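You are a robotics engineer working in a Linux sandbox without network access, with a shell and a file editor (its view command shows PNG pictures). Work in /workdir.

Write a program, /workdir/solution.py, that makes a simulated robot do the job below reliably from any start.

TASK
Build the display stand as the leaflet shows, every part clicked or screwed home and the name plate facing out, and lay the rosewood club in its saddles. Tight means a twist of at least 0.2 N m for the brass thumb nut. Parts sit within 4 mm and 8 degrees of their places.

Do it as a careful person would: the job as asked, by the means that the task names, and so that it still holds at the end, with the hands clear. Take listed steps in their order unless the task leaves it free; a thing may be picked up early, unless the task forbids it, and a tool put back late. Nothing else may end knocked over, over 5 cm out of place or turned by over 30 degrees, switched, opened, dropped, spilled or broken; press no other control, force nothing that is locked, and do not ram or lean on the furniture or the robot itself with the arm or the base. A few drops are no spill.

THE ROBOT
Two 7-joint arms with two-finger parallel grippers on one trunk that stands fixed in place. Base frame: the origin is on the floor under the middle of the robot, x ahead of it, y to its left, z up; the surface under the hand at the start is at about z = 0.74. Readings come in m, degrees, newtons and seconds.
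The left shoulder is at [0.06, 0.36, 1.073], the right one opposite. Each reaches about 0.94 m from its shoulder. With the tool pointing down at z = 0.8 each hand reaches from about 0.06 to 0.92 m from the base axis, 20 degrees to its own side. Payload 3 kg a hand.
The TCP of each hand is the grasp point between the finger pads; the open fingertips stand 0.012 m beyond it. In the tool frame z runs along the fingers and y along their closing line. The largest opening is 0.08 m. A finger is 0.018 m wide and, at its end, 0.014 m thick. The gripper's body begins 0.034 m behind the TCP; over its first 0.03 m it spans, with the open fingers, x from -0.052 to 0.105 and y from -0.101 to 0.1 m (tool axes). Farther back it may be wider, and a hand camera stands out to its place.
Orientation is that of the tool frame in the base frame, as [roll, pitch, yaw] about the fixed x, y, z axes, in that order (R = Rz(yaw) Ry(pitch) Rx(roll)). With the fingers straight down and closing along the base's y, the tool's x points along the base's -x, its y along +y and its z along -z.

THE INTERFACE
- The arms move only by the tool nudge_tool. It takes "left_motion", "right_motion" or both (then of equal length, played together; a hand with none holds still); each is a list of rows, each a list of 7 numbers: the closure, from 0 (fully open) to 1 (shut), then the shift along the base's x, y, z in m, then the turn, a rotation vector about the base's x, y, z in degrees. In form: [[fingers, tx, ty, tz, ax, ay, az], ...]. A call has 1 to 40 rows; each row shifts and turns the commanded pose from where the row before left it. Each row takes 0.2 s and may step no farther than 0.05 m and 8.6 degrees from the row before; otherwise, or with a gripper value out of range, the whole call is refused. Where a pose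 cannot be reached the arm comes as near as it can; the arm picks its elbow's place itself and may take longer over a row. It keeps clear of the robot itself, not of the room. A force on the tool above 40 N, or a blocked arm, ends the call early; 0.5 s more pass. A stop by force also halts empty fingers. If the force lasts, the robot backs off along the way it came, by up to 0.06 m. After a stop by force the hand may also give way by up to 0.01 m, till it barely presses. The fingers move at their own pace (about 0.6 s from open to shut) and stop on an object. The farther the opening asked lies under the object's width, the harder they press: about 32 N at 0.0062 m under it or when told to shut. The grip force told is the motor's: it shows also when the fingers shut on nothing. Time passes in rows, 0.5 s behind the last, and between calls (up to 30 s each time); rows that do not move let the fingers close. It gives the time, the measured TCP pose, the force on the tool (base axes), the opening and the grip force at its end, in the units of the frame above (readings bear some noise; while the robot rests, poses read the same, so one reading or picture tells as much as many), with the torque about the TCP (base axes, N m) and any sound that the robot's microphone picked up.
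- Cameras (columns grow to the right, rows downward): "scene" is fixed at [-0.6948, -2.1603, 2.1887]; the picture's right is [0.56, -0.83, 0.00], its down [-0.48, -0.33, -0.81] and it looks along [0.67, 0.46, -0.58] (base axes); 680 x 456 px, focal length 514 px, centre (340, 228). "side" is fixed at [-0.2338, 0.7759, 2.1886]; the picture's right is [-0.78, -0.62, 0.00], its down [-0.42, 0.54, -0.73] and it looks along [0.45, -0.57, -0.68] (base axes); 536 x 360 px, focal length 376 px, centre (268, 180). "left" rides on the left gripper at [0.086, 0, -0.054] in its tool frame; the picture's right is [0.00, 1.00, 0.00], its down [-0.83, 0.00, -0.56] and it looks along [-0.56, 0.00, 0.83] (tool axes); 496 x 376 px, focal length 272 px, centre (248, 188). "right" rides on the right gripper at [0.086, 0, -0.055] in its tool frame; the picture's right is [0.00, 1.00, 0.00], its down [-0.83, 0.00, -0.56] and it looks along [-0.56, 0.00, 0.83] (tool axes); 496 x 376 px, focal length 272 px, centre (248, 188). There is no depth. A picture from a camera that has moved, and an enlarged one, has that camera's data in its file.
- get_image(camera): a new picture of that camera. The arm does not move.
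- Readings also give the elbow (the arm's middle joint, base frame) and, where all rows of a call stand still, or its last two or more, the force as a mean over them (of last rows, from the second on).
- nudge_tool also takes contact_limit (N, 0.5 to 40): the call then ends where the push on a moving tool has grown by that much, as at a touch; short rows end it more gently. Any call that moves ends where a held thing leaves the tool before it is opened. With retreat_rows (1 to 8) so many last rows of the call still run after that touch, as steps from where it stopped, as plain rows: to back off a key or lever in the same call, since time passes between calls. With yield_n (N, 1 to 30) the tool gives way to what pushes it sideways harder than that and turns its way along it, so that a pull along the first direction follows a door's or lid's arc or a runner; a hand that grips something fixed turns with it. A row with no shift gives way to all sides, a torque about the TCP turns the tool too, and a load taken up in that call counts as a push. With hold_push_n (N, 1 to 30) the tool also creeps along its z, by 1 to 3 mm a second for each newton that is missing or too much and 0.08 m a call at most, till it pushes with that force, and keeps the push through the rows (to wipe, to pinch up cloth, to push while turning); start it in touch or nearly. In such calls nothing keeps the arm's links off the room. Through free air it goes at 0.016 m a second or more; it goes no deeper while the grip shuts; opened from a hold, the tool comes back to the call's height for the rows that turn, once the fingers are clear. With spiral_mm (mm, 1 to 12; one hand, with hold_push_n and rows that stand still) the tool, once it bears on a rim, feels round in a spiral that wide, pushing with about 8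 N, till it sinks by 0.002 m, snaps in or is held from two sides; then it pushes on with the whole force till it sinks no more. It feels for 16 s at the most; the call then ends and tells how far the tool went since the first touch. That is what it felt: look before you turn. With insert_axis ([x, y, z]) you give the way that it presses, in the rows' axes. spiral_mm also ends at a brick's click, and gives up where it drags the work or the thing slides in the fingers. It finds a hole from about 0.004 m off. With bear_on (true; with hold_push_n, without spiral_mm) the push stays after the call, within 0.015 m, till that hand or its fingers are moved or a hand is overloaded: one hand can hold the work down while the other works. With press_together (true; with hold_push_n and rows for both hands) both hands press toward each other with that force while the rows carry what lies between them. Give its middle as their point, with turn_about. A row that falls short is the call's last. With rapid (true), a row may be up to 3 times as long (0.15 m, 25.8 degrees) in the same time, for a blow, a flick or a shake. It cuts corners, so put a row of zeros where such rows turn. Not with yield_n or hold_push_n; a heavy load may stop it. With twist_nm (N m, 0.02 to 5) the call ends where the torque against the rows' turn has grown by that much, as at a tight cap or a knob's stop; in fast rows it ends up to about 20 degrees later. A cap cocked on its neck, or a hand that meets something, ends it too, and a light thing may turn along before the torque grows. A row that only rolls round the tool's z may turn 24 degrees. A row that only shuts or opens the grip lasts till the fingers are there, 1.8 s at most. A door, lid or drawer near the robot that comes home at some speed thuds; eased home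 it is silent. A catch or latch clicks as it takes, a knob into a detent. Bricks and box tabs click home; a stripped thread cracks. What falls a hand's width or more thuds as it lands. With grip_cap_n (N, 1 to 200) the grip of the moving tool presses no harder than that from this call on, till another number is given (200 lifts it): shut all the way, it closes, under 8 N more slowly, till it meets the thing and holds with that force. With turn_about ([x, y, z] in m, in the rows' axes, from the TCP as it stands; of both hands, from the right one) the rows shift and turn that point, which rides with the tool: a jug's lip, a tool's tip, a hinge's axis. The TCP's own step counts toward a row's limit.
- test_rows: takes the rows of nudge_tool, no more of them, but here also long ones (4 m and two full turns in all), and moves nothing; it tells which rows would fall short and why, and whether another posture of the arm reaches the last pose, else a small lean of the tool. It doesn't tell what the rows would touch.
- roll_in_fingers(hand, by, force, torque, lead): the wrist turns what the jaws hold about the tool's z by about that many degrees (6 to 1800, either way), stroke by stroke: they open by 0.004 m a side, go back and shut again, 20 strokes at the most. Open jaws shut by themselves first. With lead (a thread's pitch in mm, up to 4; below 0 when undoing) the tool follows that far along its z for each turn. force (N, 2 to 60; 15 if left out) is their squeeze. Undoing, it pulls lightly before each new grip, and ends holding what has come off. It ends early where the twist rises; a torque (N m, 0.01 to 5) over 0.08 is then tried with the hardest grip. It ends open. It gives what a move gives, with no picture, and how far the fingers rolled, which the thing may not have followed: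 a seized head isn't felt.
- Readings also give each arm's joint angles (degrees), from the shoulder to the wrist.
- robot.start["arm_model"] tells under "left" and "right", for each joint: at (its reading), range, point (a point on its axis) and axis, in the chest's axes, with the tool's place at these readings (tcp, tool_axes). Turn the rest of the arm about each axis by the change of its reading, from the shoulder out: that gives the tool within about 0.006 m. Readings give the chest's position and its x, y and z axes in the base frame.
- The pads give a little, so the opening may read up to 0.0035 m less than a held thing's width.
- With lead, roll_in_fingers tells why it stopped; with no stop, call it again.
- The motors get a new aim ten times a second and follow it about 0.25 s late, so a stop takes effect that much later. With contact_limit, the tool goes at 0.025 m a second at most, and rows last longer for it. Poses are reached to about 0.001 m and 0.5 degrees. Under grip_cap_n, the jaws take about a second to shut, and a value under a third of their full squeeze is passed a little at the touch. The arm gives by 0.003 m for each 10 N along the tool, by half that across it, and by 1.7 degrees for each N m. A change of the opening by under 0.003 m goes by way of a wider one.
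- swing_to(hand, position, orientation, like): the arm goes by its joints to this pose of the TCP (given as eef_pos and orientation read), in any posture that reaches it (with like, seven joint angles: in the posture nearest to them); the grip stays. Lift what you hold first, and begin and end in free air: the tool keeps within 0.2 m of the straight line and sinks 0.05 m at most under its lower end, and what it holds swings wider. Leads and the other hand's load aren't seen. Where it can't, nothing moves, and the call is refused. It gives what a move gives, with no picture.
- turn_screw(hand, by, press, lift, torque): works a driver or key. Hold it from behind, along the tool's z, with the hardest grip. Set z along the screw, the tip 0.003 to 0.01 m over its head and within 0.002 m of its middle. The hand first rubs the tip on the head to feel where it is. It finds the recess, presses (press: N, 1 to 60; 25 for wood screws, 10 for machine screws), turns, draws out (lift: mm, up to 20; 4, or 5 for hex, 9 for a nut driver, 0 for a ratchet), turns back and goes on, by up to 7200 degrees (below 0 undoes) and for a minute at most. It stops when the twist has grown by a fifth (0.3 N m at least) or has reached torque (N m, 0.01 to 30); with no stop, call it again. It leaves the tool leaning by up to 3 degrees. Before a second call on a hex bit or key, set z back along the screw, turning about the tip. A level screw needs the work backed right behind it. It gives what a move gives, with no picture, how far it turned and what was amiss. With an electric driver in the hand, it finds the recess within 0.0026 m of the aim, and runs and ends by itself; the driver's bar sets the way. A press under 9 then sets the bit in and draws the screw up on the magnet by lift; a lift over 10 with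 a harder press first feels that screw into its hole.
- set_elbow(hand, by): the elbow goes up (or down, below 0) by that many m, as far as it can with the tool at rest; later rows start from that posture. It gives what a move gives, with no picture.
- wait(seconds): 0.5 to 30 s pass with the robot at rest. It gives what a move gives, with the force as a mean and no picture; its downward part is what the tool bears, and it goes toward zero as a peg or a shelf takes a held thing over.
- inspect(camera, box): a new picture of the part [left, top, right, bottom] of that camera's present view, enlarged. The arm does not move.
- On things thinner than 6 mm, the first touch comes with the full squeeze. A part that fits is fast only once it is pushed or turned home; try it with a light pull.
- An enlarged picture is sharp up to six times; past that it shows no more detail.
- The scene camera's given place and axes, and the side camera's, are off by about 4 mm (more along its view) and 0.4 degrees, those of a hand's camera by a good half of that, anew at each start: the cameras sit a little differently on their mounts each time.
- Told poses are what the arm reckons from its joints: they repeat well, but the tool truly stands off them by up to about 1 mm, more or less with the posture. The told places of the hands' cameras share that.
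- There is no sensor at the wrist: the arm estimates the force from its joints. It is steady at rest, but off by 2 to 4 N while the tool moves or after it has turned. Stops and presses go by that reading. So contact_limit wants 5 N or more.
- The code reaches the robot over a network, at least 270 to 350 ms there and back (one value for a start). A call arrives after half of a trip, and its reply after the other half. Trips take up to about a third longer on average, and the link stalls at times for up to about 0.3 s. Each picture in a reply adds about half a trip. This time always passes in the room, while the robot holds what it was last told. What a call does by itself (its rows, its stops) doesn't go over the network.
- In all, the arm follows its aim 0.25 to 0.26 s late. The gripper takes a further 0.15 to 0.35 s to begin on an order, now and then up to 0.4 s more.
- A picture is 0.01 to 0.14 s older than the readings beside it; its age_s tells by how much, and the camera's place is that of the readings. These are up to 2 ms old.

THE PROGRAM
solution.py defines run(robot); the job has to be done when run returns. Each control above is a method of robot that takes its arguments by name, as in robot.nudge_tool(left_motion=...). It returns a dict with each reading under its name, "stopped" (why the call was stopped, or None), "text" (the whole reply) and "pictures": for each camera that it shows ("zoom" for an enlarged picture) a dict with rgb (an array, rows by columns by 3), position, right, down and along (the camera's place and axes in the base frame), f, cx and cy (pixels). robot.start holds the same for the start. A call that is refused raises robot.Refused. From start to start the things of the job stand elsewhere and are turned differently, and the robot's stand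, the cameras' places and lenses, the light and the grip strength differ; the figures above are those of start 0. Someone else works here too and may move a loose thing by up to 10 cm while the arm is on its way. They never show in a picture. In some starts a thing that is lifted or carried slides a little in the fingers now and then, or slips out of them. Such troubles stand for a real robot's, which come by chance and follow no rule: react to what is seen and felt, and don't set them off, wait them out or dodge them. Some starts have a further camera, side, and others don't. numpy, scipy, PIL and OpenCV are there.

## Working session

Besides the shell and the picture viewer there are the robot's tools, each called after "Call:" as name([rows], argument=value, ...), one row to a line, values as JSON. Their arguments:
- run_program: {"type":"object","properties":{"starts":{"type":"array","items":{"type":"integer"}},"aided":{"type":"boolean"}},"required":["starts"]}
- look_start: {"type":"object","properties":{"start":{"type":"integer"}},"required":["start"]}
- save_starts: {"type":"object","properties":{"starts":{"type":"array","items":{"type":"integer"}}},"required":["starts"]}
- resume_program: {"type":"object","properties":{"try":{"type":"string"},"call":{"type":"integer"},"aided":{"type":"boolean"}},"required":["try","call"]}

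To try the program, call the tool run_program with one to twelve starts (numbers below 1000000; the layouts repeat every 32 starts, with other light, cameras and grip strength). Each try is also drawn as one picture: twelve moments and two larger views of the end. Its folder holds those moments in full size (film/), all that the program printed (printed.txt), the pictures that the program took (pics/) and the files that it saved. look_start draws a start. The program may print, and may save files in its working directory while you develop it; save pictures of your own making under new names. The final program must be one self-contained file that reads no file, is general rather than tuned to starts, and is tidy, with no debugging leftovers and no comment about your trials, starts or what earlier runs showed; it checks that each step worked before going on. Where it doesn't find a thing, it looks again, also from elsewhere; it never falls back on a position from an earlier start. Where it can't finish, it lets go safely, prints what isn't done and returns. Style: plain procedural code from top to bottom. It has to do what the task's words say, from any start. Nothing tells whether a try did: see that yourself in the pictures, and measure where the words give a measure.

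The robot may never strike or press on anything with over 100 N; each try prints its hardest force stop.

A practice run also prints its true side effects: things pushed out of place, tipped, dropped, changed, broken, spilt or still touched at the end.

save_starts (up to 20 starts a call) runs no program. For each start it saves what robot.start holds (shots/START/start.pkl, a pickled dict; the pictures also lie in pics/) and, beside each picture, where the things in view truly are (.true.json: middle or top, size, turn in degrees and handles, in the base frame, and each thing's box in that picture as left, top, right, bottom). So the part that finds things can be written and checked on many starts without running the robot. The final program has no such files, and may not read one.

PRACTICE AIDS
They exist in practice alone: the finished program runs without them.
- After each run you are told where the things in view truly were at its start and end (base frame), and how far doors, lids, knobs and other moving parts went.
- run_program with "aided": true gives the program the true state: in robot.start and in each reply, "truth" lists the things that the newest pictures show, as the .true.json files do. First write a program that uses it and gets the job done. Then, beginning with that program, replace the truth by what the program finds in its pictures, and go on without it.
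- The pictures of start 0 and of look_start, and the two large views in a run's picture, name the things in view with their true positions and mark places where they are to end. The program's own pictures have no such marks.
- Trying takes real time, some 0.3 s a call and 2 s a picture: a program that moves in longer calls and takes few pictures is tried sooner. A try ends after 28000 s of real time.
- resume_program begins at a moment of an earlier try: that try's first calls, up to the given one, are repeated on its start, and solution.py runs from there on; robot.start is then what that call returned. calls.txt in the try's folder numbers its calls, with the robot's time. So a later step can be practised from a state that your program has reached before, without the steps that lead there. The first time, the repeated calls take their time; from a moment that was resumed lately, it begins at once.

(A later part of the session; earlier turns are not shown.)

Call:
run_program(starts=[129,131,133,136,139,141,144,147,150,153,156,158], aided=true)

```text
start 129: the program ran to its end; ended at 898 s after 284 calls; force stops 0; side effects: none; picture: runs/031_start129/film.png
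truly, at the start (base frame, m): walnut plinth middle [0.718, -0.06, 0.764], turned -90.0 degrees; red leather panel middle [0.683, -0.38, 0.755], turned 0.0 degrees; wooden token middle [0.474, 0.31, 0.751], turned 36.0 degrees; silver washer middle [0.824, -0.311, 0.744], turned -105.0 degrees; name plate middle [0.541, 0.319, 0.764], turned -94.0 degrees; silver washer middle [0.808, -0.563, 0.744], turned -49.0 degrees; rosewood club middle [0.546, -0.067, 0.774], turned -90.0 degrees; slim pillar middle [0.883, 0.23, 0.777], turned -24.0 degrees; brass thumb nut middle [0.465, -0.234, 0.748], turned -122.0 degrees; brass thumb nut middle [0.464, -0.483, 0.748], turned 97.0 degrees; silver concho middle [0.519, -0.574, 0.753], turned -151.0 degrees; stout pillar middle [0.825, 0.147, 0.777], turned 88.0 degrees; small saddle middle [0.653, 0.444, 0.752], turned -79.0 degrees; silver concho middle [0.872, -0.419, 0.753], turned 65.0 degrees; large saddle middle [0.668, 0.279, 0.756], turned -94.0 degrees; brass tray middle [0.658, -0.422, 0.747], turned -90.0 degrees
truly, at the end (base frame, m): walnut plinth middle [0.718, -0.06, 0.764], turned -90.0 degrees; red leather panel middle [0.683, -0.38, 0.755], turned 0.0 degrees; wooden token middle [0.474, 0.31, 0.751], turned 36.0 degrees; silver washer middle [0.824, -0.311, 0.744], turned -105.0 degrees; name plate middle [0.674, -0.06, 0.772], turned -90.0 degrees; silver washer middle [0.808, -0.563, 0.744], turned -49.0 degrees; rosewood club middle [0.546, -0.067, 0.774], turned -90.0 degrees; slim pillar middle [0.883, 0.23, 0.777], turned -24.0 degrees; brass thumb nut middle [0.465, -0.234, 0.748], turned -122.0 degrees; brass thumb nut middle [0.464, -0.483, 0.748], turned 97.0 degrees; silver concho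 middle [0.519, -0.574, 0.753], turned -151.0 degrees; stout pillar middle [0.73, -0.235, 0.79], turned 90.0 degrees; small saddle middle [0.653, 0.444, 0.752], turned -79.0 degrees; silver concho middle [0.872, -0.419, 0.753], turned 65.0 degrees; large saddle middle [0.597, -0.004, 0.763], turned -174.0 degrees; brass tray middle [0.658, -0.422, 0.747], turned -90.0 degrees
! SUBSET ['plate', 'stout pillar', 'large saddle']
! examine plate [0.5413 0.3192] (array([0.5412, 0.3191, 0.7446]), 0)
! examine plate [ 0.6735 -0.0602] (array([ 0.6739, -0.06  ,  0.7514]), 0)
! TEST DROP stout pillar [ 0.7137 -0.1041  0.873 ] 0.262
! SLIPPED stout pillar 105 [ 0.4922 -0.1656  0.8356] 0.0
! examine stout pillar [ 0.4929 -0.166 ] None
! examine stout pillar [1.21  0.178] None
! examine stout pillar [0.86  0.142] None
! examine stout pillar [ 0.7   -0.102] (array([ 0.7137, -0.1041,  0.7632]), 0)
! TEST DROP large saddle [ 0.5729 -0.0135  0.8144] 0.121
! SLIPPED large saddle 203 [ 0.4929 -0.11    0.7955] 0.0
! examine large saddle [ 0.493  -0.1105] None
! examine large saddle [0.61  0.044] None
! examine large saddle [ 0.618 -0.046] None
! examine large saddle [0.86  0.142] None
! examine large saddle [ 0.624 -0.002] (array([ 0.5915, -0.0033,  0.753 ]), 26)
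! FAILED large saddle
Not done: large saddle
! JUDGE ['large saddle off [-231.  -133.   -68.2] tilt 26 spin -84.0']

start 131: the program did not end by itself; ended at 98 s after 54 calls; force stops 0; side effects: none; picture: runs/031_start131/film.png
truly, at the start (base frame, m): walnut plinth middle [0.703, 0.033, 0.764], turned -87.0 degrees; red leather panel middle [0.683, -0.28, 0.755], turned 0.0 degrees; silver washer middle [0.775, -0.465, 0.744], turned 92.0 degrees; name plate middle [0.543, 0.402, 0.764], turned -90.0 degrees; silver washer middle [0.86, -0.216, 0.744], turned -34.0 degrees; rosewood club middle [0.558, 0.04, 0.774], turned -90.0 degrees; slim pillar middle [0.831, 0.156, 0.777], turned -10.0 degrees; brass thumb nut middle [0.721, -0.45, 0.748], turned 102.0 degrees; brass thumb nut middle [0.475, -0.202, 0.748], turned 161.0 degrees; silver concho middle [0.532, -0.449, 0.753], turned 151.0 degrees; stout pillar middle [0.602, 0.442, 0.781], turned -4.0 degrees; small saddle middle [0.83, 0.576, 0.752], turned 8.0 degrees; silver concho middle [0.59, -0.483, 0.753], turned 0.0 degrees; large saddle middle [0.673, 0.37, 0.756], turned -90.0 degrees; brass tray middle [0.658, -0.322, 0.747], turned -90.0 degrees; pillar tray middle [0.658, 0.402, 0.748], turned -90.0 degrees
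truly, at the end (base frame, m): walnut plinth middle [0.703, 0.033, 0.764], turned -87.0 degrees; red leather panel middle [0.683, -0.28, 0.755], turned 0.0 degrees; wooden token middle [0.636, 0.565, 0.751], turned 88.0 degrees; silver washer middle [0.775, -0.465, 0.744], turned 92.0 degrees; name plate middle [0.543, 0.402, 0.764], turned -90.0 degrees; rosewood club middle [0.558, 0.04, 0.774], turned -90.0 degrees; slim pillar middle [0.831, 0.156, 0.777], turned -10.0 degrees; brass thumb nut middle [0.721, -0.45, 0.748], turned 102.0 degrees; brass thumb nut middle [0.475, -0.202, 0.748], turned 161.0 degrees; silver concho middle [0.532, -0.449, 0.753], turned 151.0 degrees; stout pillar middle [0.602, 0.442, 0.781], turned -4.0 degrees; small saddle middle [0.83, 0.576, 0.752], turned 8.0 degrees; silver concho middle [0.59, -0.483, 0.753], turned 0.0 degrees; large saddle middle [0.673, 0.37, 0.756], turned -90.0 degrees; pillar tray middle [0.658, 0.402, 0.748], turned -90.0 degrees

start 133: the simulator could not run this start; take another

start 136: the program ran to its end; ended at 757 s after 251 calls; force stops 0; side effects: none; picture: runs/031_start136/film.png
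truly, at the start (base frame, m): walnut plinth middle [0.614, 0.048, 0.764], turned -92.0 degrees; red leather panel middle [0.583, -0.28, 0.755], turned 0.0 degrees; wooden token middle [0.474, 0.546, 0.751], turned 82.0 degrees; silver washer middle [0.74, -0.116, 0.744], turned -27.0 degrees; name plate middle [0.443, 0.402, 0.764], turned -90.0 degrees; silver washer middle [0.764, -0.403, 0.744], turned -31.0 degrees; rosewood club middle [0.452, 0.044, 0.774], turned -91.0 degrees; slim pillar middle [0.502, 0.465, 0.781], turned -173.0 degrees; brass thumb nut middle [0.636, -0.341, 0.752], turned -137.0 degrees; brass thumb nut middle [0.644, -0.477, 0.748], turned 179.0 degrees; stout pillar middle [0.375, 0.444, 0.778], turned -134.0 degrees; small saddle middle [0.769, 0.555, 0.752], turned -79.0 degrees; silver concho middle [0.562, -0.479, 0.753], turned 159.0 degrees; large saddle middle [0.573, 0.37, 0.756], turned -90.0 degrees; pillar tray middle [0.558, 0.402, 0.748], turned -90.0 degrees; brass tray middle [0.558, -0.322, 0.747], turned -90.0 degrees
truly, at the end (base frame, m): walnut plinth middle [0.614, 0.048, 0.764], turned -92.0 degrees; red leather panel middle [0.583, -0.28, 0.755], turned 0.0 degrees; wooden token middle [0.474, 0.546, 0.751], turned 82.0 degrees; silver washer middle [0.74, -0.116, 0.744], turned -27.0 degrees; name plate middle [0.57, 0.049, 0.772], turned -92.0 degrees; silver washer middle [0.764, -0.403, 0.744], turned -31.0 degrees; rosewood club middle [0.452, 0.044, 0.774], turned -91.0 degrees; slim pillar middle [0.502, 0.465, 0.781], turned -173.0 degrees; brass thumb nut middle [0.636, -0.341, 0.752], turned -137.0 degrees; brass thumb nut middle [0.644, -0.477, 0.748], turned 179.0 degrees; silver concho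 middle [0.39, -0.448, 0.753], turned -50.0 degrees; stout pillar middle [0.621, -0.127, 0.79], turned 88.0 degrees; small saddle middle [0.769, 0.555, 0.752], turned -79.0 degrees; silver concho middle [0.562, -0.479, 0.753], turned 159.0 degrees; large saddle middle [0.621, -0.127, 0.832], turned 88.0 degrees; pillar tray middle [0.558, 0.402, 0.748], turned -90.0 degrees
! SUBSET ['plate', 'stout pillar', 'large saddle']
! examine plate [0.4428 0.402 ] (array([0.4431, 0.4019, 0.7439]), 0)
! examine plate [0.5701 0.0499] (array([0.5701, 0.0491, 0.7515]), 0)
! TEST DROP stout pillar [ 0.6207 -0.0545  0.8777] 0.269
! SLIPPED stout pillar 101 [ 0.6209 -0.1269  0.8534] 0.0
! examine stout pillar [ 0.6209 -0.1268] (array([ 0.6215, -0.0836,  0.7797]), 90)
! TEST DROP large saddle [0.609  0.4323 0.8023] 0.234
! SLIPPED large saddle 162 [0.5767 0.5864 0.7921] 0.0
! examine large saddle [0.5765 0.5866] None
! examine large saddle [0.61   0.4354] None
! examine large saddle [0.572 0.454] None
! examine large saddle [0.644 0.41 ] (array([0.6118, 0.4347, 0.7506]), 7)
The stand is built and the club is on it.
! JUDGE []

start 139: the program ran to its end; ended at 1130 s after 388 calls; force stops 0; side effects: none; picture: runs/031_start139/film.png
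truly, at the start (base frame, m): walnut plinth middle [0.683, 0.131, 0.764], turned -95.0 degrees; red leather panel middle [0.636, -0.175, 0.755], turned -1.0 degrees; wooden token middle [0.422, 0.525, 0.751], turned -162.0 degrees; silver washer middle [0.839, -0.195, 0.744], turned -29.0 degrees; name plate middle [0.493, 0.502, 0.764], turned -90.0 degrees; silver washer middle [0.655, -0.282, 0.748], turned -157.0 degrees; rosewood club middle [0.482, 0.151, 0.774], turned -89.0 degrees; slim pillar middle [0.532, 0.518, 0.781], turned -5.0 degrees; brass thumb nut middle [0.716, -0.379, 0.748], turned 142.0 degrees; stout pillar middle [0.723, 0.467, 0.782], turned -90.0 degrees; small saddle middle [0.643, 0.62, 0.752], turned -106.0 degrees; silver concho middle [0.584, -0.236, 0.757], turned -104.0 degrees; large saddle middle [0.623, 0.47, 0.756], turned -90.0 degrees; brass tray middle [0.61, -0.217, 0.747], turned -91.0 degrees; pillar tray middle [0.608, 0.502, 0.748], turned -90.0 degrees
truly, at the end (base frame, m): walnut plinth middle [0.682, 0.13, 0.764], turned -95.0 degrees; red leather panel middle [0.636, -0.175, 0.755], turned -1.0 degrees; wooden token middle [0.422, 0.525, 0.751], turned -162.0 degrees; silver washer middle [0.839, -0.195, 0.744], turned -29.0 degrees; name plate middle [0.638, 0.134, 0.772], turned -95.0 degrees; silver washer middle [0.655, -0.282, 0.748], turned -157.0 degrees; rosewood club middle [0.482, 0.151, 0.774], turned -89.0 degrees; slim pillar middle [0.709, 0.303, 0.79], turned -95.0 degrees; brass thumb nut middle [0.716, -0.379, 0.748], turned 142.0 degrees; silver concho middle [0.456, -0.382, 0.753], turned -115.0 degrees; stout pillar middle [0.723, 0.467, 0.782], turned -90.0 degrees; small saddle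 middle [0.709, 0.303, 0.832], turned -95.0 degrees; silver concho middle [0.584, -0.236, 0.757], turned -104.0 degrees; large saddle middle [0.623, 0.47, 0.756], turned -90.0 degrees; pillar tray middle [0.608, 0.502, 0.748], turned -90.0 degrees
! SUBSET ['slim pillar', 'small saddle', 'plate']
! TEST DROP small saddle [0.5986 0.5443 0.7968] 0.199
! SLIPPED small saddle 87 [0.712  0.3041 0.8697] 0.0
! examine small saddle [0.7115 0.3042] None
! examine small saddle [0.5997 0.5451] (array([0.5985, 0.5449, 0.7452]), 1)
! examine plate [0.4947 0.502 ] (array([0.4942, 0.502 , 0.7446]), 1)
! TEST DROP plate [0.518  0.4875 0.8181] 0.118
! SLIPPED plate 180 [0.6374 0.1308 0.8291] 0.0
! examine plate [0.637  0.1312] None
! examine plate [0.52   0.4879] (array([0.5191, 0.4879, 0.7846]), 179)
! examine plate [0.6388 0.1344] (array([0.6393, 0.1339, 0.7914]), 178)
! examine plate [0.6388 0.1344] (array([0.6387, 0.1332, 0.7526]), 0)
The stand is built and the club is on it.
! JUDGE []

start 141: the program ran to its end; ended at 414 s after 170 calls; force stops 0; side effects: none; picture: runs/031_start141/film.png
truly, at the start (base frame, m): walnut plinth middle [0.813, 0.146, 0.764], turned -91.0 degrees; red leather panel middle [0.786, -0.178, 0.755], turned 0.0 degrees; wooden token middle [0.875, 0.637, 0.751], turned -156.0 degrees; silver washer middle [0.687, -0.384, 0.744], turned -53.0 degrees; name plate middle [0.643, 0.502, 0.764], turned -90.0 degrees; silver washer middle [0.763, -0.342, 0.744], turned 70.0 degrees; rosewood club middle [0.658, 0.14, 0.774], turned -90.0 degrees; slim pillar middle [0.694, 0.479, 0.781], turned 95.0 degrees; brass thumb nut middle [0.579, -0.127, 0.748], turned 69.0 degrees; brass thumb nut middle [0.618, -0.191,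 0.752], turned -48.0 degrees; silver concho middle [0.571, 0.003, 0.753], turned 33.0 degrees; stout pillar middle [0.934, 0.218, 0.777], turned -16.0 degrees; small saddle middle [0.639, 0.629, 0.752], turned -87.0 degrees; silver concho middle [0.562, -0.241, 0.753], turned -176.0 degrees; large saddle middle [0.773, 0.47, 0.756], turned -90.0 degrees; brass tray middle [0.761, -0.22, 0.747], turned -90.0 degrees
truly, at the end (base frame, m): walnut plinth middle [0.813, 0.146, 0.764], turned -91.0 degrees; red leather panel middle [0.786, -0.178, 0.755], turned 0.0 degrees; wooden token middle [0.875, 0.637, 0.751], turned -156.0 degrees; silver washer middle [0.687, -0.384, 0.744], turned -53.0 degrees; name plate middle [0.769, 0.146, 0.772], turned -91.0 degrees; silver washer middle [0.763, -0.342, 0.744], turned 70.0 degrees; rosewood club middle [0.658, 0.14, 0.774], turned -90.0 degrees; slim pillar middle [0.828, 0.32, 0.79], turned 89.0 degrees; brass thumb nut middle [0.579, -0.127, 0.748], turned 69.0 degrees; brass thumb nut middle [0.618, -0.191, 0.752], turned -48.0 degrees; silver concho middle [0.571, 0.003, 0.753], turned 33.0 degrees; stout pillar middle [0.934, 0.218, 0.777], turned -16.0 degrees; small saddle middle [0.828, 0.32, 0.832], turned -91.0 degrees; silver concho middle [0.562, -0.241, 0.753], turned -176.0 degrees; large saddle middle [0.773, 0.47, 0.756], turned -90.0 degrees
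! SUBSET ['plate', 'slim pillar', 'small saddle']
! examine plate [0.6434 0.5015] (array([0.6442, 0.5019, 0.7443]), 1)
! examine plate [0.7693 0.1464] (array([0.7693, 0.1456, 0.7522]), 0)
! TEST DROP slim pillar [0.8081 0.3448 0.8538] 0.26
! SLIPPED slim pillar 100 [0.8284 0.3194 0.8528] 0.0
! examine slim pillar [0.8283 0.3199] (array([0.8078, 0.3446, 0.7641]), 0)
! TEST DROP small saddle [0.8143 0.3633 0.8694] 0.266
! SLIPPED small saddle 139 [0.8276 0.3202 0.8701] 0.0
! examine small saddle [0.8276 0.3202] (array([0.8147, 0.3632, 0.7646]), 1)
The stand is built and the club is on it.
! JUDGE []

start 144: the program ran to its end; ended at 829 s after 264 calls; force stops 0; side effects: none; picture: runs/031_start144/film.png
truly, at the start (base frame, m): walnut plinth middle [0.662, 0.154, 0.764], turned -85.0 degrees; red leather panel middle [0.633, -0.18, 0.755], turned 0.0 degrees; wooden token middle [0.422, 0.516, 0.751], turned 21.0 degrees; silver washer middle [0.708, -0.248, 0.748], turned -46.0 degrees; name plate middle [0.493, 0.502, 0.764], turned -90.0 degrees; silver washer middle [0.839, -0.158, 0.744], turned -150.0 degrees; rosewood club middle [0.487, 0.144, 0.774], turned -87.0 degrees; slim pillar middle [0.546, 0.453, 0.781], turned -170.0 degrees; brass thumb nut middle [0.602, -0.355, 0.748], turned -142.0 degrees; silver concho middle [0.536, -0.269, 0.757], turned -117.0 degrees; stout pillar middle [0.907, 0.541, 0.777], turned 131.0 degrees; small saddle middle [0.6, 0.678, 0.752], turned -115.0 degrees; silver concho middle [0.415, -0.271, 0.753], turned 113.0 degrees; large saddle middle [0.623, 0.47, 0.756], turned -90.0 degrees; brass tray middle [0.608, -0.222, 0.747], turned -90.0 degrees; pillar tray middle [0.608,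 0.502, 0.748], turned -90.0 degrees
truly, at the end (base frame, m): walnut plinth middle [0.662, 0.154, 0.764], turned -85.0 degrees; red leather panel middle [0.633, -0.18, 0.755], turned 0.0 degrees; wooden token middle [0.422, 0.516, 0.751], turned 21.0 degrees; silver washer middle [0.708, -0.248, 0.748], turned -46.0 degrees; name plate middle [0.618, 0.15, 0.772], turned -85.0 degrees; silver washer middle [0.839, -0.158, 0.744], turned -150.0 degrees; rosewood club middle [0.487, 0.144, 0.774], turned -87.0 degrees; slim pillar middle [0.659, 0.329, 0.79], turned 95.0 degrees; brass thumb nut middle [0.415, -0.191, 0.748], turned -151.0 degrees; brass thumb nut middle [0.602, -0.355, 0.748], turned -142.0 degrees; silver concho middle [0.536, -0.269, 0.757], turned -117.0 degrees; stout pillar middle [0.907, 0.541, 0.777], turned 131.0 degrees; small saddle middle [0.659, 0.329, 0.832], turned -85.0 degrees; silver concho middle [0.415, -0.271, 0.753], turned 113.0 degrees; large saddle middle [0.623, 0.47, 0.756], turned -90.0 degrees; pillar tray middle [0.608, 0.502, 0.748], turned -90.0 degrees
! SUBSET ['slim pillar', 'small saddle', 'plate']
! TEST DROP small saddle [0.6028 0.6568 0.7899] 0.109
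! SLIPPED small saddle 86 [0.6567 0.3279 0.8688] 0.0
! examine small saddle [0.6568 0.3281] None
! examine small saddle [0.6025 0.6561] (array([0.603 , 0.6568, 0.7404]), 1)
! examine plate [0.4924 0.5012] (array([0.4921, 0.5013, 0.7433]), 0)
! TEST DROP plate [0.5268 0.4033 0.8142] 0.127
! SLIPPED plate 178 [0.6165 0.1514 0.8263] 0.0
! examine plate [0.6173 0.1505] None
! examine plate [0.5268 0.3808] (array([0.5257, 0.3819, 0.7478]), 8)
! examine plate [0.6169 0.1507] (array([0.6172, 0.1503, 0.7515]), 0)
The stand is built and the club is on it.
! JUDGE []

start 147: the program ran to its end; ended at 826 s after 266 calls; force stops 0; side effects: none; picture: runs/031_start147/film.png
truly, at the start (base frame, m): walnut plinth middle [0.65, -0.006, 0.764], turned -91.0 degrees; red leather panel middle [0.633, -0.33, 0.755], turned 0.0 degrees; wooden token middle [0.769, 0.181, 0.751], turned 56.0 degrees; silver washer middle [0.876, -0.286, 0.744], turned -66.0 degrees; name plate middle [0.485, 0.348, 0.764], turned -91.0 degrees; silver washer middle [0.53, -0.539, 0.744], turned 118.0 degrees; rosewood club middle [0.508, -0.01, 0.774], turned -90.0 degrees; slim pillar middle [0.511, 0.495, 0.777], turned -91.0 degrees; brass thumb nut middle [0.626, -0.51, 0.748], turned 78.0 degrees; brass thumb nut middle [0.429, -0.341, 0.748], turned -112.0 degrees; stout pillar middle [0.532, 0.356, 0.781], turned 74.0 degrees; small saddle middle [0.741, 0.518, 0.752], turned -88.0 degrees; silver concho middle [0.807, -0.487, 0.753], turned 57.0 degrees; large saddle middle [0.615, 0.313, 0.756], turned -91.0 degrees; pillar tray middle [0.6, 0.345, 0.748], turned -91.0 degrees; brass tray middle [0.608, -0.372, 0.747], turned -90.0 degrees
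truly, at the end (base frame, m): walnut plinth middle [0.65, -0.006, 0.764], turned -91.0 degrees; red leather panel middle [0.633, -0.33, 0.755], turned 0.0 degrees; wooden token middle [0.769, 0.181, 0.751], turned 56.0 degrees; silver washer middle [0.876, -0.286, 0.744], turned -66.0 degrees; name plate middle [0.476, 0.136, 0.743], turned -92.0 degrees; silver washer middle [0.53, -0.539, 0.744], turned 118.0 degrees; rosewood club middle [0.508, -0.01, 0.774], turned -90.0 degrees; slim pillar middle [0.666, 0.168, 0.79], turned -91.0 degrees; brass thumb nut middle [0.626, -0.51, 0.748], turned 78.0 degrees; brass thumb nut middle [0.429, -0.341, 0.748], turned -112.0 degrees; silver concho middle [0.427, -0.096, 0.753], turned 59.0 degrees; stout pillar middle [0.532, 0.356, 0.781], turned 74.0 degrees; silver concho middle [0.807, -0.487, 0.753], turned 57.0 degrees; large saddle middle [0.615, 0.313, 0.756], turned -91.0 degrees; brass tray middle [0.608, -0.372, 0.747], turned -90.0 degrees; pillar tray middle [0.6, 0.345, 0.748], turned -91.0 degrees
! SUBSET ['slim pillar', 'small saddle', 'plate']
! TEST DROP small saddle [0.761  0.3427 0.801 ] 0.273
! SLIPPED small saddle 85 [0.6665 0.1691 0.8696] 0.0
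! examine small saddle [0.6661 0.1687] None
! examine small saddle [0.742 0.352] (array([0.7626, 0.3433, 0.7531]), 24)
! examine small saddle [0.7683 0.3432] (array([0.8098, 0.3098, 0.7415]), 1)
! examine plate [0.486  0.3476] (array([0.4855, 0.3476, 0.7453]), 0)
! TEST DROP plate [0.5015 0.0972 0.8295] 0.102
! SLIPPED plate 188 [ 0.6048 -0.0399  0.8296] 0.0
! examine plate [ 0.606  -0.0048] None
! examine plate [ 0.396  -0.0093] None
! examine plate [ 0.3918 -0.1697] None
! examine plate [ 0.3947 -0.0246] None
! examine plate [0.458 0.154] (array([0.4561, 0.1366, 0.7422]), 90)
! FAILED plate
Not done: plate
! JUDGE ['plate off [-138.9 -132.5  -29. ] tilt 90 spin -1.0']

start 150: the program ran to its end; ended at 725 s after 232 calls; force stops 0; side effects: none; picture: runs/031_start150/film.png
truly, at the start (base frame, m): walnut plinth middle [0.696, 0.14, 0.764], turned -89.0 degrees; red leather panel middle [0.683, -0.18, 0.755], turned 0.0 degrees; wooden token middle [0.548, 0.624, 0.751], turned -143.0 degrees; silver washer middle [0.793, -0.372, 0.744], turned 71.0 degrees; name plate middle [0.543, 0.502, 0.764], turned -90.0 degrees; silver washer middle [0.706, -0.253, 0.748], turned -22.0 degrees; rosewood club middle [0.558, 0.14, 0.774], turned -90.0 degrees; slim pillar middle [0.592, 0.477, 0.781], turned 69.0 degrees; brass thumb nut middle [0.563, -0.274, 0.752], turned -1.0 degrees; brass thumb nut middle [0.851, -0.252, 0.748], turned 61.0 degrees; silver concho middle [0.476, 0.01, 0.753], turned 130.0 degrees; stout pillar middle [0.695, 0.667, 0.777], turned -130.0 degrees; small saddle middle [0.91, 0.574, 0.752], turned 94.0 degrees; large saddle middle [0.673, 0.47, 0.756], turned -90.0 degrees; brass tray middle [0.658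, -0.222, 0.747], turned -90.0 degrees; leaflet middle [0.96, 0.06, 0.873], turned -96.0 degrees
truly, at the end (base frame, m): walnut plinth middle [0.696, 0.14, 0.764], turned -89.0 degrees; red leather panel middle [0.683, -0.18, 0.755], turned 0.0 degrees; wooden token middle [0.548, 0.624, 0.751], turned -143.0 degrees; silver washer middle [0.793, -0.372, 0.744], turned 71.0 degrees; name plate middle [0.652, 0.14, 0.772], turned -89.0 degrees; silver washer middle [0.706, -0.253, 0.748], turned -22.0 degrees; rosewood club middle [0.558, 0.14, 0.774], turned -90.0 degrees; slim pillar middle [0.592, 0.477, 0.781], turned 69.0 degrees; brass thumb nut middle [0.563, -0.274, 0.752], turned -1.0 degrees; brass thumb nut middle [0.851, -0.252, 0.748], turned 61.0 degrees; silver concho middle [0.476, 0.01, 0.753], turned 130.0 degrees; stout pillar middle [0.711, -0.034, 0.79], turned 91.0 degrees; small saddle middle [0.91, 0.574, 0.752], turned 94.0 degrees; silver concho middle [0.465, -0.102, 0.753], turned -4.0 degrees; large saddle middle [0.711, -0.034, 0.832], turned 91.0 degrees; pillar tray middle [0.658, 0.502, 0.748], turned -90.0 degrees
! SUBSET ['plate', 'stout pillar', 'large saddle']
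! examine plate [0.5432 0.5016] (array([0.5437, 0.5018, 0.7441]), 0)
! examine plate [0.6526 0.1397] (array([0.6529, 0.1394, 0.752 ]), 0)
! TEST DROP stout pillar [ 0.7168 -0.0172  0.8538] 0.265
! SLIPPED stout pillar 103 [ 0.7114 -0.034   0.8531] 0.0
! examine stout pillar [ 0.7114 -0.0345] (array([ 0.7165, -0.0171,  0.7628]), 0)
! TEST DROP large saddle [0.7525 0.0619 0.8334] 0.301
! SLIPPED large saddle 146 [ 0.7122 -0.035   0.8706] 0.0
! examine large saddle [ 0.7119 -0.035 ] None
! examine large saddle [0.738 0.072] None
! examine large saddle [0.822 0.034] (array([0.7703, 0.0473, 0.7613]), 22)
The stand is built and the club is on it.
! JUDGE []

start 153: the program ran to its end; ended at 830 s after 296 calls; force stops 0; side effects: none; picture: runs/031_start153/film.png
truly, at the start (base frame, m): walnut plinth middle [0.722, -0.002, 0.764], turned -89.0 degrees; red leather panel middle [0.683, -0.33, 0.755], turned 0.0 degrees; wooden token middle [0.818, 0.46, 0.751], turned -110.0 degrees; silver washer middle [0.842, -0.159, 0.744], turned 103.0 degrees; name plate middle [0.539, 0.364, 0.764], turned -93.0 degrees; silver washer middle [0.865, -0.491, 0.744], turned -158.0 degrees; rosewood club middle [0.515, -0.016, 0.774], turned -90.0 degrees; slim pillar middle [0.584, 0.51, 0.777], turned -108.0 degrees; brass thumb nut middle [0.548, -0.477, 0.748], turned -31.0 degrees; brass thumb nut middle [0.745, -0.516, 0.748], turned 9.0 degrees; silver concho middle [0.805, -0.418, 0.757], turned -169.0 degrees; stout pillar middle [0.586, 0.312, 0.781], turned 9.0 degrees; small saddle middle [0.661, 0.532, 0.752], turned -144.0 degrees; large saddle middle [0.667, 0.326, 0.756], turned -93.0 degrees; brass tray middle [0.658, -0.372,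 0.747], turned -90.0 degrees; pillar tray middle [0.654, 0.359, 0.748], turned -93.0 degrees
truly, at the end (base frame, m): walnut plinth middle [0.722, -0.002, 0.764], turned -89.0 degrees; red leather panel middle [0.683, -0.33, 0.755], turned 0.0 degrees; wooden token middle [0.818, 0.46, 0.751], turned -110.0 degrees; silver washer middle [0.842, -0.159, 0.744], turned 103.0 degrees; name plate middle [0.679, -0.003, 0.772], turned 91.0 degrees; rosewood club middle [0.515, -0.016, 0.774], turned -90.0 degrees; slim pillar middle [0.732, 0.173, 0.79], turned -89.0 degrees; brass thumb nut middle [0.548, -0.477, 0.748], turned -31.0 degrees; silver concho middle [0.805, -0.418, 0.757], turned -169.0 degrees; stout pillar middle [0.586, 0.312, 0.781], turned 9.0 degrees; small saddle middle [0.732, 0.173, 0.832], turned -89.0 degrees; silver concho middle [0.468, -0.3, 0.753], turned 29.0 degrees; large saddle middle [0.667, 0.326, 0.756], turned -93.0 degrees
! SUBSET ['slim pillar', 'small saddle', 'plate']
! TEST DROP small saddle [0.715  0.2621 0.8123] 0.267
! SLIPPED small saddle 87 [0.7329 0.1737 0.8687] 0.0
! examine small saddle [0.7328 0.1734] None
! examine small saddle [0.7119 0.2511] (array([0.7132, 0.2601, 0.7476]), 30)
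! examine plate [0.539  0.3648] (array([0.5393, 0.3646, 0.7437]), 0)
! TEST DROP plate [0.6309 0.0599 0.8162] 0.183
! SLIPPED plate 176 [ 0.6795 -0.0029  0.8255] 0.0
! examine plate [ 0.6791 -0.0025] None
! examine plate [0.6311 0.061 ] (array([0.6311, 0.0604, 0.7796]), 179)
! examine plate [ 0.6794 -0.0024] (array([ 0.6792, -0.0031,  0.7498]), 0)
The stand is built and the club is on it.
! JUDGE ['plate off [0.2 1.  0. ] tilt 180 spin -180.0']

start 156: the simulator could not run this start; take another

start 158: the program ran to its end; ended at 952 s after 312 calls; force stops 0; side effects: none; picture: runs/031_start158/film.png
truly, at the start (base frame, m): walnut plinth middle [0.6, -0.007, 0.764], turned -87.0 degrees; red leather panel middle [0.583, -0.33, 0.755], turned 0.0 degrees; wooden token middle [0.376, 0.148, 0.751], turned 84.0 degrees; silver washer middle [0.469, -0.514, 0.744], turned 153.0 degrees; name plate middle [0.443, 0.352, 0.764], turned -90.0 degrees; silver washer middle [0.808, -0.456, 0.744], turned -153.0 degrees; rosewood club middle [0.458, -0.01, 0.774], turned -90.0 degrees; slim pillar middle [0.48, 0.387, 0.781], turned -58.0 degrees; brass thumb nut middle [0.692, -0.533, 0.748], turned 68.0 degrees; brass thumb nut middle [0.762, -0.338, 0.748], turned 62.0 degrees; silver concho middle [0.567, -0.514, 0.753], turned -149.0 degrees; stout pillar middle [0.561, 0.476, 0.777], turned 102.0 degrees; small saddle middle [0.65, 0.527, 0.752], turned -135.0 degrees; silver concho middle [0.373, -0.2, 0.753], turned -153.0 degrees; large saddle middle [0.573, 0.32, 0.756], turned -90.0 degrees; brass tray middle [0.558, -0.372, 0.747], turned -90.0 degrees
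truly, at the end (base frame, m): walnut plinth middle [0.6, -0.006, 0.764], turned -87.0 degrees; red leather panel middle [0.583, -0.33, 0.755], turned 0.0 degrees; wooden token middle [0.376, 0.148, 0.751], turned 84.0 degrees; silver washer middle [0.469, -0.514, 0.744], turned 153.0 degrees; name plate middle [0.556, -0.009, 0.772], turned -87.0 degrees; silver washer middle [0.808, -0.456, 0.744], turned -153.0 degrees; rosewood club middle [0.458, -0.01, 0.774], turned -90.0 degrees; slim pillar middle [0.604, 0.169, 0.79], turned 93.0 degrees; brass thumb nut middle [0.692, -0.533, 0.748], turned 68.0 degrees; brass thumb nut middle [0.762, -0.338, 0.748], turned 62.0 degrees; silver concho middle [0.567, -0.514, 0.753], turned -149.0 degrees; stout pillar middle [0.561, 0.476, 0.777], turned 102.0 degrees; small saddle middle [0.604, 0.169, 0.832], turned 92.0 degrees; silver concho middle [0.373, -0.2, 0.753], turned -153.0 degrees; large saddle middle [0.573, 0.32, 0.756], turned -90.0 degrees; brass tray middle [0.558, -0.372, 0.747], turned -90.0 degrees
! SUBSET ['plate', 'slim pillar', 'small saddle']
! examine plate [0.4426 0.3516] (array([0.4425, 0.352 , 0.7435]), 1)
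! examine plate [ 0.5557 -0.009 ] (array([ 0.5556, -0.0093,  0.7515]), 0)
! TEST DROP slim pillar [0.5611 0.3538 0.8469] 0.209
! SLIPPED slim pillar 103 [0.6023 0.1688 0.8533] 0.0
! examine slim pillar [0.6023 0.1685] None
! examine slim pillar [0.556 0.394] (array([0.5646, 0.3827, 0.7522]), 76)
! TEST DROP small saddle [0.666  0.4422 0.7999] 0.177
! SLIPPED small saddle 227 [0.6051 0.1677 0.8693] 0.0
! examine small saddle [0.6045 0.1678] None
! examine small saddle [ 0.3781 -0.619 ] None
! examine small saddle [0.692 0.478] (array([0.6835, 0.4608, 0.7544]), 90)
The stand is built and the club is on it.
! JUDGE []
```

```bash
cd /workdir; tail -n 5 runs/031_start131/printed.txt; tail -n 3 runs/031_start131/log.txt | cut -c1-200; ls runs | tail -n 13; free -m; grep -n "STEP plate" -A80 runs/031_start153/log.txt | cut -c1-230
```

```text
030_start98
031_start129
031_start131
031_start133
031_start136
031_start139
031_start141
031_start144
031_start147
031_start150
031_start153
031_start156
031_start158
               total        used        free      shared  buff/cache   available
Mem:            3984         374        2983          13         867        3610
Swap:              0           0           0
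71:STEP plate (0, -44, -12) 396.8 17:45:39
72-   snapshot 157 
73-      recognise plate v65 share 0.69 rating 116.98 moved [ 0.1  0.3 -0.5] [ 0.2 -0.   0.3]
74-! examine plate [0.539  0.3648] (array([0.5393, 0.3646, 0.7437]), 0)
75-   snapshot 163 
76-  plan left seat 0.11 [0.5393 0.3646 0.7437] [-93.  10.   0.] [ 0.6794 -0.0024  0.7514] [-89.  10.   0.] 0
77-      look plate v66 share 0.87 rating 0.87 moved [-0.1  0.1  0.1] [-0.  -0.  -0.1]
78-      look plate v67 share 0.69 rating 0.69 moved [ 0.5 -0.2  0.1] [-0.  -0.   0.1]
79-    carry 37 heights [78, 94, 87, 86, 87, 77, 78, 68, 85, 85]
80-! TEST DROP plate [0.6309 0.0599 0.8162] 0.183
81-! SLIPPED plate 176 [ 0.6795 -0.0029  0.8255] 0.0
82-        truth name plate [0.63, 0.06, 0.76] yaw -90.0 tilt 0
83-      recognise plate v70 share 0.40 rating 41.23 moved [ 0. -0.  0.] [-0. -0.  0.]
84-! examine plate [ 0.6791 -0.0025] None
85-    again plinth [-0.8126 -0.347   0.6269] (0.66, 0.78)
86-    again leaflet [ 0.3346 -0.3056 -0.1782] (0.8, 0.93)
87-    again brass tray [-0.0477 -0.2124  0.1321] (0.48, 0.68)
88-    again pillar tray [-0.5384 -0.1056 -0.9363] (0.69, 0.73)
89-    again club [ 0.1308 -0.17    0.3316] (0.86, 1.03)
90-      recognise plate v91 share 0.63 rating 159.39 moved [0. 0. 0.] [ 0.  0. -0.]
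91-! examine plate [0.6311 0.061 ] (array([0.6311, 0.0604, 0.7796]), 179)
92-   snapshot 226 
93-  plan right other hand 0.04 [0.6311 0.0604 0.7796] [90.  0.  1.] [ 0.42   -0.02    1.0402] [-45. -64.  64.] 90
94-      look plate v92 share 0.89 rating 0.89 moved [-0.  -1.2 -0. ] [-0.4  0.2  0. ]
95-      look plate v93 share 0.86 rating 0.86 moved [-0.3  0.4 -0.7] [-0.4 -0.3  0.2]
96-      held plate v94 share 0.93 rating 0.93 moved [1.3 0.9 0. ] [-0.   0.7 -0.3]
97-    carry 47 heights [70, 80, 89, 98, 105, 111, 126, 165, 205, 245, 285, 325]
98-      held plate v95 share 0.89 rating 0.89 moved [-0.7 -0.8 -0.1] [0.1 1.  0.2]
99-      held plate v96 share 0.91 rating 0.91 moved [ 0.1  0.  -0.1] [0.  0.1 0. ]
100-      held plate v97 share 0.89 rating 0.89 moved [-0.1  0.2  0.5] [ 0.1 -0.5  0.1]
101-    carry 73 heights [301, 271, 231, 191, 151, 111, 120, 139, 141, 137, 125, 158, 157, 140, 100, 86, 76, 73, 69]
102-      held plate v98 share 0.93 rating 0.93 moved [-0.1 -0.  -0.2] [-0.1 -0.2  0. ]
103-    #258 740.6 51:06 nudge l contac=6 [518.8 547.9 774.2] F [ 2.3 -0.1 -0.5] gap 5.7 | stopped in row 8 (left hand): TOUCH
104-   snapshot 260 
105-  plan left seat 0.0 [0.5187 0.5479 0.7402] [ 0. -0.  0.] [ 0.6794 -0.0024  0.7514] [-89.  -0.   0.] 0
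106-      look plate v99 share 0.80 rating 0.80 moved [-0.6 -0.5 -0. ] [ 0.  -0.   0.1]
107-      look plate v100 share 0.89 rating 0.89 moved [-0.3  0.2 -0.1] [ 0.   0.  -0.1]
108-    carry 64 heights [68, 68, 68, 75, 75, 80, 110, 138, 139, 139, 112, 85, 85, 85, 85, 85]
109-      held plate v101 share 0.95 rating 0.95 moved [ 0.5  0.1 -0.1] [ 0.1 -0.6  0.2]
110-      held plate v103 share 0.91 rating 0.91 moved [ 0.2  0.  -0. ] [-0.  -0.1  0. ]
111-    #278 790.1 51:41 nudge l contac=6 [679.8  -2.8 801.7] F [-1.  -0.1 -1.4] gap 5.7 | stopped in row 4 (left hand): TOUCH
112-    hooked [0.4 0.8 9.5] [-1.  -0.1 -1.4]
113-    #279 791.9 51:42 nudge l contac=6 [680.   -1.6 800.7] F [ 1.1  0.5 -0.3] gap 5.7 | stopped in row 4 (left hand): TOUCH
114-    lowered [ 0.6  0.5 15.5]
115-    #280 799.3 51:48 nudge l hold_p=8 spiral=3 insert=[ 0  0 -1] [677.8  -2.4 785.6] F [-1.6  2.9  2.5] gap 5.7 | the left tool went since the first touch: [-0.0021, 0.0003, -0.0149] stopped in row 3 (left hand): it sank and b
116-    #281 801.8 51:50 nudge l contac=14 [678.1  -2.4 785.6] F [ 1.4 -2.6  1.2] gap 5.7 | stopped in row 6 (left hand): TOUCH
117-    pressed [-1.3 -0.3  0.4]
118-        truth name plate [0.679, -0.003, 0.772] yaw 91.0 tilt 180
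119-      recognise plate v107 share 0.72 rating 152.77 moved [ 0.7 -0.2 -1.6] [-0.1 -0.3 -0. ]
120-! examine plate [ 0.6794 -0.0024] (array([ 0.6792, -0.0031,  0.7498]), 0)
121-The stand is built and the club is on it.
122-! JUDGE ['plate off [0.2 1.  0. ] tilt 180 spin -180.0']tail: cannot open 'runs/031_start131/log.txt' for reading: No such file or directory
```

```bash
cd /workdir && grep -n "STEP plate" -A100 runs/031_start139/log.txt | cut -c1-230; grep -h -E "hooked" -A4 runs/031*/log.txt | grep -E "hooked|lowered|pressed" | awk '{printf "%s", $0} /pressed/{print ""}'
```

```text
71:STEP plate (0, -44, -12) 416.6 17:44:48
72-   snapshot 160 
73-      recognise plate v65 share 0.70 rating 128.94 moved [ 0.1 -0.5  0.3] [ -0.   -1.1 179.8]
74-! examine plate [0.4947 0.502 ] (array([0.4942, 0.502 , 0.7446]), 1)
75-   snapshot 166 
76-  plan left seat 0.0 [0.4942 0.502  0.7446] [90. -0. -1.] [0.6389 0.1343 0.7529] [-95.   0.   0.] 0
77-      look plate v66 share 0.90 rating 0.90 moved [-0.1 -0.1  0. ] [ 0.  -0.   0.1]
78-      look plate v67 share 0.79 rating 0.79 moved [-0.6  0.1 -0.1] [-0.   0.   0.1]
79-    carry 64 heights [78, 78, 89, 91, 89, 80, 75, 88, 88, 88, 88, 88, 88, 88, 88, 88]
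80-! TEST DROP plate [0.518  0.4875 0.8181] 0.118
81-    short [-0.0017 -0.0032  0.0004] [-0.0646 -0.3146 -0.0513] [-3.  -0.7 -1.6]
82-! SLIPPED plate 180 [0.6374 0.1308 0.8291] 0.0
83-        truth name plate [0.518, 0.488, 0.764] yaw -101.0 tilt 0
84-      recognise plate v70 share 0.33 rating 10.73 moved [ 0. -0.  0.] [-0. -0.  0.]
85-! examine plate [0.637  0.1312] None
86-    again plinth [ 1.0396  0.4369 -0.6427] (0.72, 0.78)
87-    again leaflet [ 0.0898 -0.0936 -0.1303] (0.75, 0.92)
88-    again brass tray [ 0.0486  0.313  -1.4647] (0.52, 0.79)
89-    again pillar tray [-0.4546  0.0933 -1.5117] (0.62, 0.76)
90-    again club [0.0807 0.1507 0.1625] (0.84, 1.02)
91-      recognise plate v91 share 0.74 rating 178.18 moved [ 0.  0. -0.] [-0.  0. -0.]
92-! examine plate [0.52   0.4879] (array([0.5191, 0.4879, 0.7846]), 179)
93-   snapshot 230 
94-  plan left other hand 0.04 [0.5191 0.4879 0.7846] [-101.    0.   -1.] [0.42   0.02   1.0404] [-135.   64.   64.] 90
95-      look plate v92 share 0.93 rating 0.93 moved [-0.2  0.3 -0.2] [-0.  -0.   0.2]
96-      look plate v93 share 0.81 rating 0.81 moved [ 0.5 -0.2  0.3] [-0.   0.1 -0. ]
97-      held plate v94 share 0.90 rating 0.90 moved [ 0.2 -1.1 -0. ] [0.  0.2 0.1]
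98-    carry 67 heights [75, 80, 85, 102, 98, 104, 109, 133, 136, 139, 141, 141, 163, 203, 243, 283, 323]
99-      held plate v95 share 0.87 rating 0.87 moved [-1.7 -0.3 -0.2] [ 0.   1.3 -0.2]
100-      held plate v96 share 0.86 rating 0.86 moved [ 0.1 -0.1  0.3] [ 0.   0.2 -0.1]
101-      held plate v97 share 0.90 rating 0.90 moved [-0.2  0.   0.3] [-0.  -0.2  0.1]
102-    carry 65 heights [299, 269, 229, 189, 157, 117, 105, 107, 100, 100, 100, 99, 95, 87, 77, 74, 69]
103-      held plate v98 share 0.94 rating 0.94 moved [-0.1 -0.2 -0.2] [ 0.  -0.1 -0.2]
104-    #263 773.1 51:03 nudge r contac=6 [ 555.5 -418.   773.6] F [ 1.5 -0.9  0.1] gap 5.5 | stopped in row 7 (right hand): TOUCH
105-   snapshot 265 
106-  plan right seat 0.15 [ 0.5542 -0.4183  0.7404] [180.  -0.   0.] [0.6389 0.1343 0.7529] [85. -0. -0.] 0
107-        truth name plate [0.554, -0.418, 0.76] yaw -180.0 tilt 180
108-      look plate v99 share 0.77 rating 0.77 moved [ 0.2 -0.1 -0. ] [ 0.   0.  -0.2]
109-      look plate v100 share 0.83 rating 0.83 moved [ 0.9  0.3 -0.1] [-0.  -0.   0.1]
110-    carry 63 heights [68, 68, 68, 75, 92, 93, 81, 81, 88, 88, 88, 88, 88, 88, 88, 88]
111-      held plate v101 share 0.79 rating 0.79 moved [-0.2 -0.3 -0.1] [ 0.6  0.3 -0.2]
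112-      held plate v103 share 0.96 rating 0.96 moved [-0.8 -0.3 -0.2] [-0.4  0.5 -0.1]
113-    hooked [0.8 0.8 3.8] [-1.7 -0.1  7.8]
114-    #285 833.0 51:43 nudge r contac=6 [639.  132.5 797.8] F [ 0.6 -0.6  1.3] gap 5.5 | stopped in row 3 (right hand): TOUCH
115-    lowered [ 0.3 -1.1 11. ]
116-    #286 837.4 51:47 nudge r hold_p=8 spiral=3 insert=[ 0  0 -1] [638.3 133.6 791.9] F [-0.9  1.   1.6] gap 5.5 | the right tool went since the first touch: [-0.0004, 0.0011, -0.006] stopped in row 3 (right hand): it sank and 
117-    pressed [-0.4 -0.   5.1]
118-    pressed [-0.4 -0.   5.1]
119-      held plate v105 share 0.96 rating 0.96 moved [ 0.2 -0.1  0.1] [-0.1 -0.7 -0. ]
120-    hooked [0.5 1.4 3.7] [-2.5 -1.3  9.8]
121-    #295 855.5 52:01 nudge r contac=6 [638.9 132.9 798. ] F [-0.5 -0.5  0.6] gap 5.5 | stopped in row 4 (right hand): TOUCH
122-    lowered [ 0.2 -0.6 11.2]
123-    #296 863.6 52:07 nudge r hold_p=8 spiral=3 insert=[ 0  0 -1] [638.3 133.9 791.8] F [ 1.  -0.3  2.3] gap 5.5 | the right tool went since the first touch: [-0.0006, 0.0014, -0.0059] stopped in row 3 (right hand): it sank and
124-    pressed [-0.4  0.4  5. ]
125-    pressed [-0.4  0.4  5. ]
126-      held plate v107 share 0.97 rating 0.97 moved [-0.2 -0.  -0.1] [-0.1  0.4  0.1]
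127-    hooked [-1.1  0.8 -2.2] [-4.1  1.1  0.3]
128-    #305 881.6 52:21 nudge r contac=6 [638.  132.7 786.5] F [-1.2  1.6 -1.2] gap 5.5 | stopped in row 5 (right hand): TOUCH
129-    lowered [-0.7 -0.8 -0.4]
130-    #306 884.1 52:23 nudge r contac=14 [638.4 132.4 785.7] F [ 0.5  0.5 -0.2] gap 5.5 | stopped in row 6 (right hand): TOUCH
131-    pressed [-0.3 -1.1 -1.2]
132-        truth name plate [0.638, 0.134, 0.772] yaw 85.0 tilt 180
133-      recognise plate v111 share 0.70 rating 124.82 moved [ 0.6  0.6 38.5] [   0.1 -179.8    3.1]
134-! examine plate [0.6388 0.1344] (array([0.6393, 0.1339, 0.7914]), 178)
135-   snapshot 317 
136-  plan right other hand 0.16 [0.6393 0.1339 0.7914] [85.  0.  2.] [ 0.42   -0.02    1.0404] [90. 90. -0.] 90
137-      look plate v112 share 0.62 rating 0.62 moved [-0.2 -0.8  0.3] [-0.  -0.   0.8]
138-      look plate v113 share 0.79 rating 0.79 moved [-0.4 -0.2 -0.7] [-0.1  0.2 -0.7]
139-      held plate v114 share 0.83 rating 0.83 moved [-0.5 -0.1  0.1] [-0.3 -0.1  0. ]
140-    carry 39 heights [90, 99, 106, 110, 98, 138, 171, 211, 251, 291]
141-      held plate v115 share 0.90 rating 0.90 moved [1.9 0.  0. ] [-0.1 -0.5 -0.1]
142-      held plate v116 share 0.93 rating 0.93 moved [-0.2  0.7 -0.2] [ 0.7 -0.1  0.1]
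143-      held plate v117 share 0.91 rating 0.91 moved [ 0.5 -0.1 -0.1] [ 0.1 -0.1  0. ]
144-    carry 86 heights [267, 237, 197, 157, 136, 115, 108, 103, 101, 109, 101, 94, 74, 71, 82, 82, 82, 81, 78, 76, 68, 71]
145-      held plate v118 share 0.88 rating 0.88 moved [0.5 0.1 0.2] [ 0.1 -0.3 -0.1]
146-    #350 1039.2 54:41 nudge l contac=6 [435.  681.6 773.8] F [-1.1 -0.7  1.3] gap 5.8 | stopped in row 7 (left hand): TOUCH
147-   snapshot 352 
148-  plan left seat 0.0 [0.4706 0.6813 0.7404] [ 0. -0.  0.] [0.6389 0.1343 0.7529] [-95.   0.   0.] 0
149-        truth name plate [0.469, 0.681, 0.76] yaw 0.0 tilt 0
150-      look plate v119 share 0.78 rating 0.78 moved [-1.6 -0.4 -0. ] [ 0. -0. -0.]
151-      look plate v120 share 0.82 rating 0.82 moved [ 0.3 -0.2  0. ] [ 0. -0. -0.]
152-    carry 65 heights [68, 68, 68, 75, 75, 80, 89, 89, 90, 90, 88, 88, 88, 88, 88, 88, 88]
153-      held plate v121 share 0.95 rating 0.95 moved [ 0.1 -0.8  0.1] [-0.1 -0.7  0. ]
154-      held plate v123 share 0.95 rating 0.95 moved [ 0.1 -0.   0.2] [-0.  -0.1 -0. ]
155-    hooked [0.1 0.1 0.4] [0.7 0.1 0. ]
156-    #372 1092.3 55:32 nudge l contac=6 [638.7 132.7 786.2] F [-0.5  0.5 -0.1] gap 5.8 | stopped in row 6 (left hand): TOUCH
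157-    lowered [-0.1 -1.1  0. ]
158-    #373 1094.4 55:35 nudge l contac=14 [638.8 132.9 785.8] F [0.1 0.2 0.1] gap 5.8 | stopped in row 5 (left hand): TOUCH
159-    pressed [ 0.  -0.9 -0.4]
160-        truth name plate [0.638, 0.134, 0.772] yaw -95.0 tilt 0
161-      recognise plate v127 share 0.77 rating 176.91 moved [ 1.1 -0.1 -0.3] [-0.5  0.2  0.1]
162-! examine plate [0.6388 0.1344] (array([0.6387, 0.1332, 0.7526]), 0)
163-The stand is built and the club is on it.
164-! JUDGE []
    hooked [ 0.   0.8 -0.5] [-1.   1.2  1.3]    lowered [ 0.4 -0.3 -0.5]    pressed [ 0.6 -0.4 -0.5]
    hooked [-0.3  0.6 -0.4] [ 1.8  5.  -0.8]    lowered [ 0.1 -0.9  0.7]    pressed [ 0.2 -0.7  0.2]
    hooked [0.8 0.8 3.8] [-1.7 -0.1  7.8]    lowered [ 0.3 -1.1 11. ]    pressed [-0.4 -0.   5.1]
    hooked [0.5 1.4 3.7] [-2.5 -1.3  9.8]    lowered [ 0.2 -0.6 11.2]    pressed [-0.4  0.4  5. ]
    hooked [-1.1  0.8 -2.2] [-4.1  1.1  0.3]    lowered [-0.7 -0.8 -0.4]    pressed [-0.3 -1.1 -1.2]
    hooked [0.1 0.1 0.4] [0.7 0.1 0. ]    lowered [-0.1 -1.1  0. ]    pressed [ 0.  -0.9 -0.4]
    hooked [ 0.2 -0.3 -0. ] [2.4 0.2 2. ]    lowered [ 0.2 -0.6 -0.3]    pressed [ 0.4 -0.6 -0.3]
    hooked [0.  0.3 0.3] [0.  0.4 0.3]    lowered [ 0.4 -0.5  0.8]    pressed [0.8 0.  0.3]
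    hooked [-0.2  0.1  0.5] [ 0.2  1.2 -0.2]    lowered [ 0.5 -0.9  0.4]    pressed [ 0.6 -0.7 -0.2]
    hooked [0.4 0.8 9.5] [-1.  -0.1 -1.4]    lowered [ 0.6  0.5 15.5]    hooked [0.2 1.  0. ] [0.1 4.3 1.6]    lowered [0.3 0.1 0.1]    pressed [ 0.1 -0.   0.1]
```

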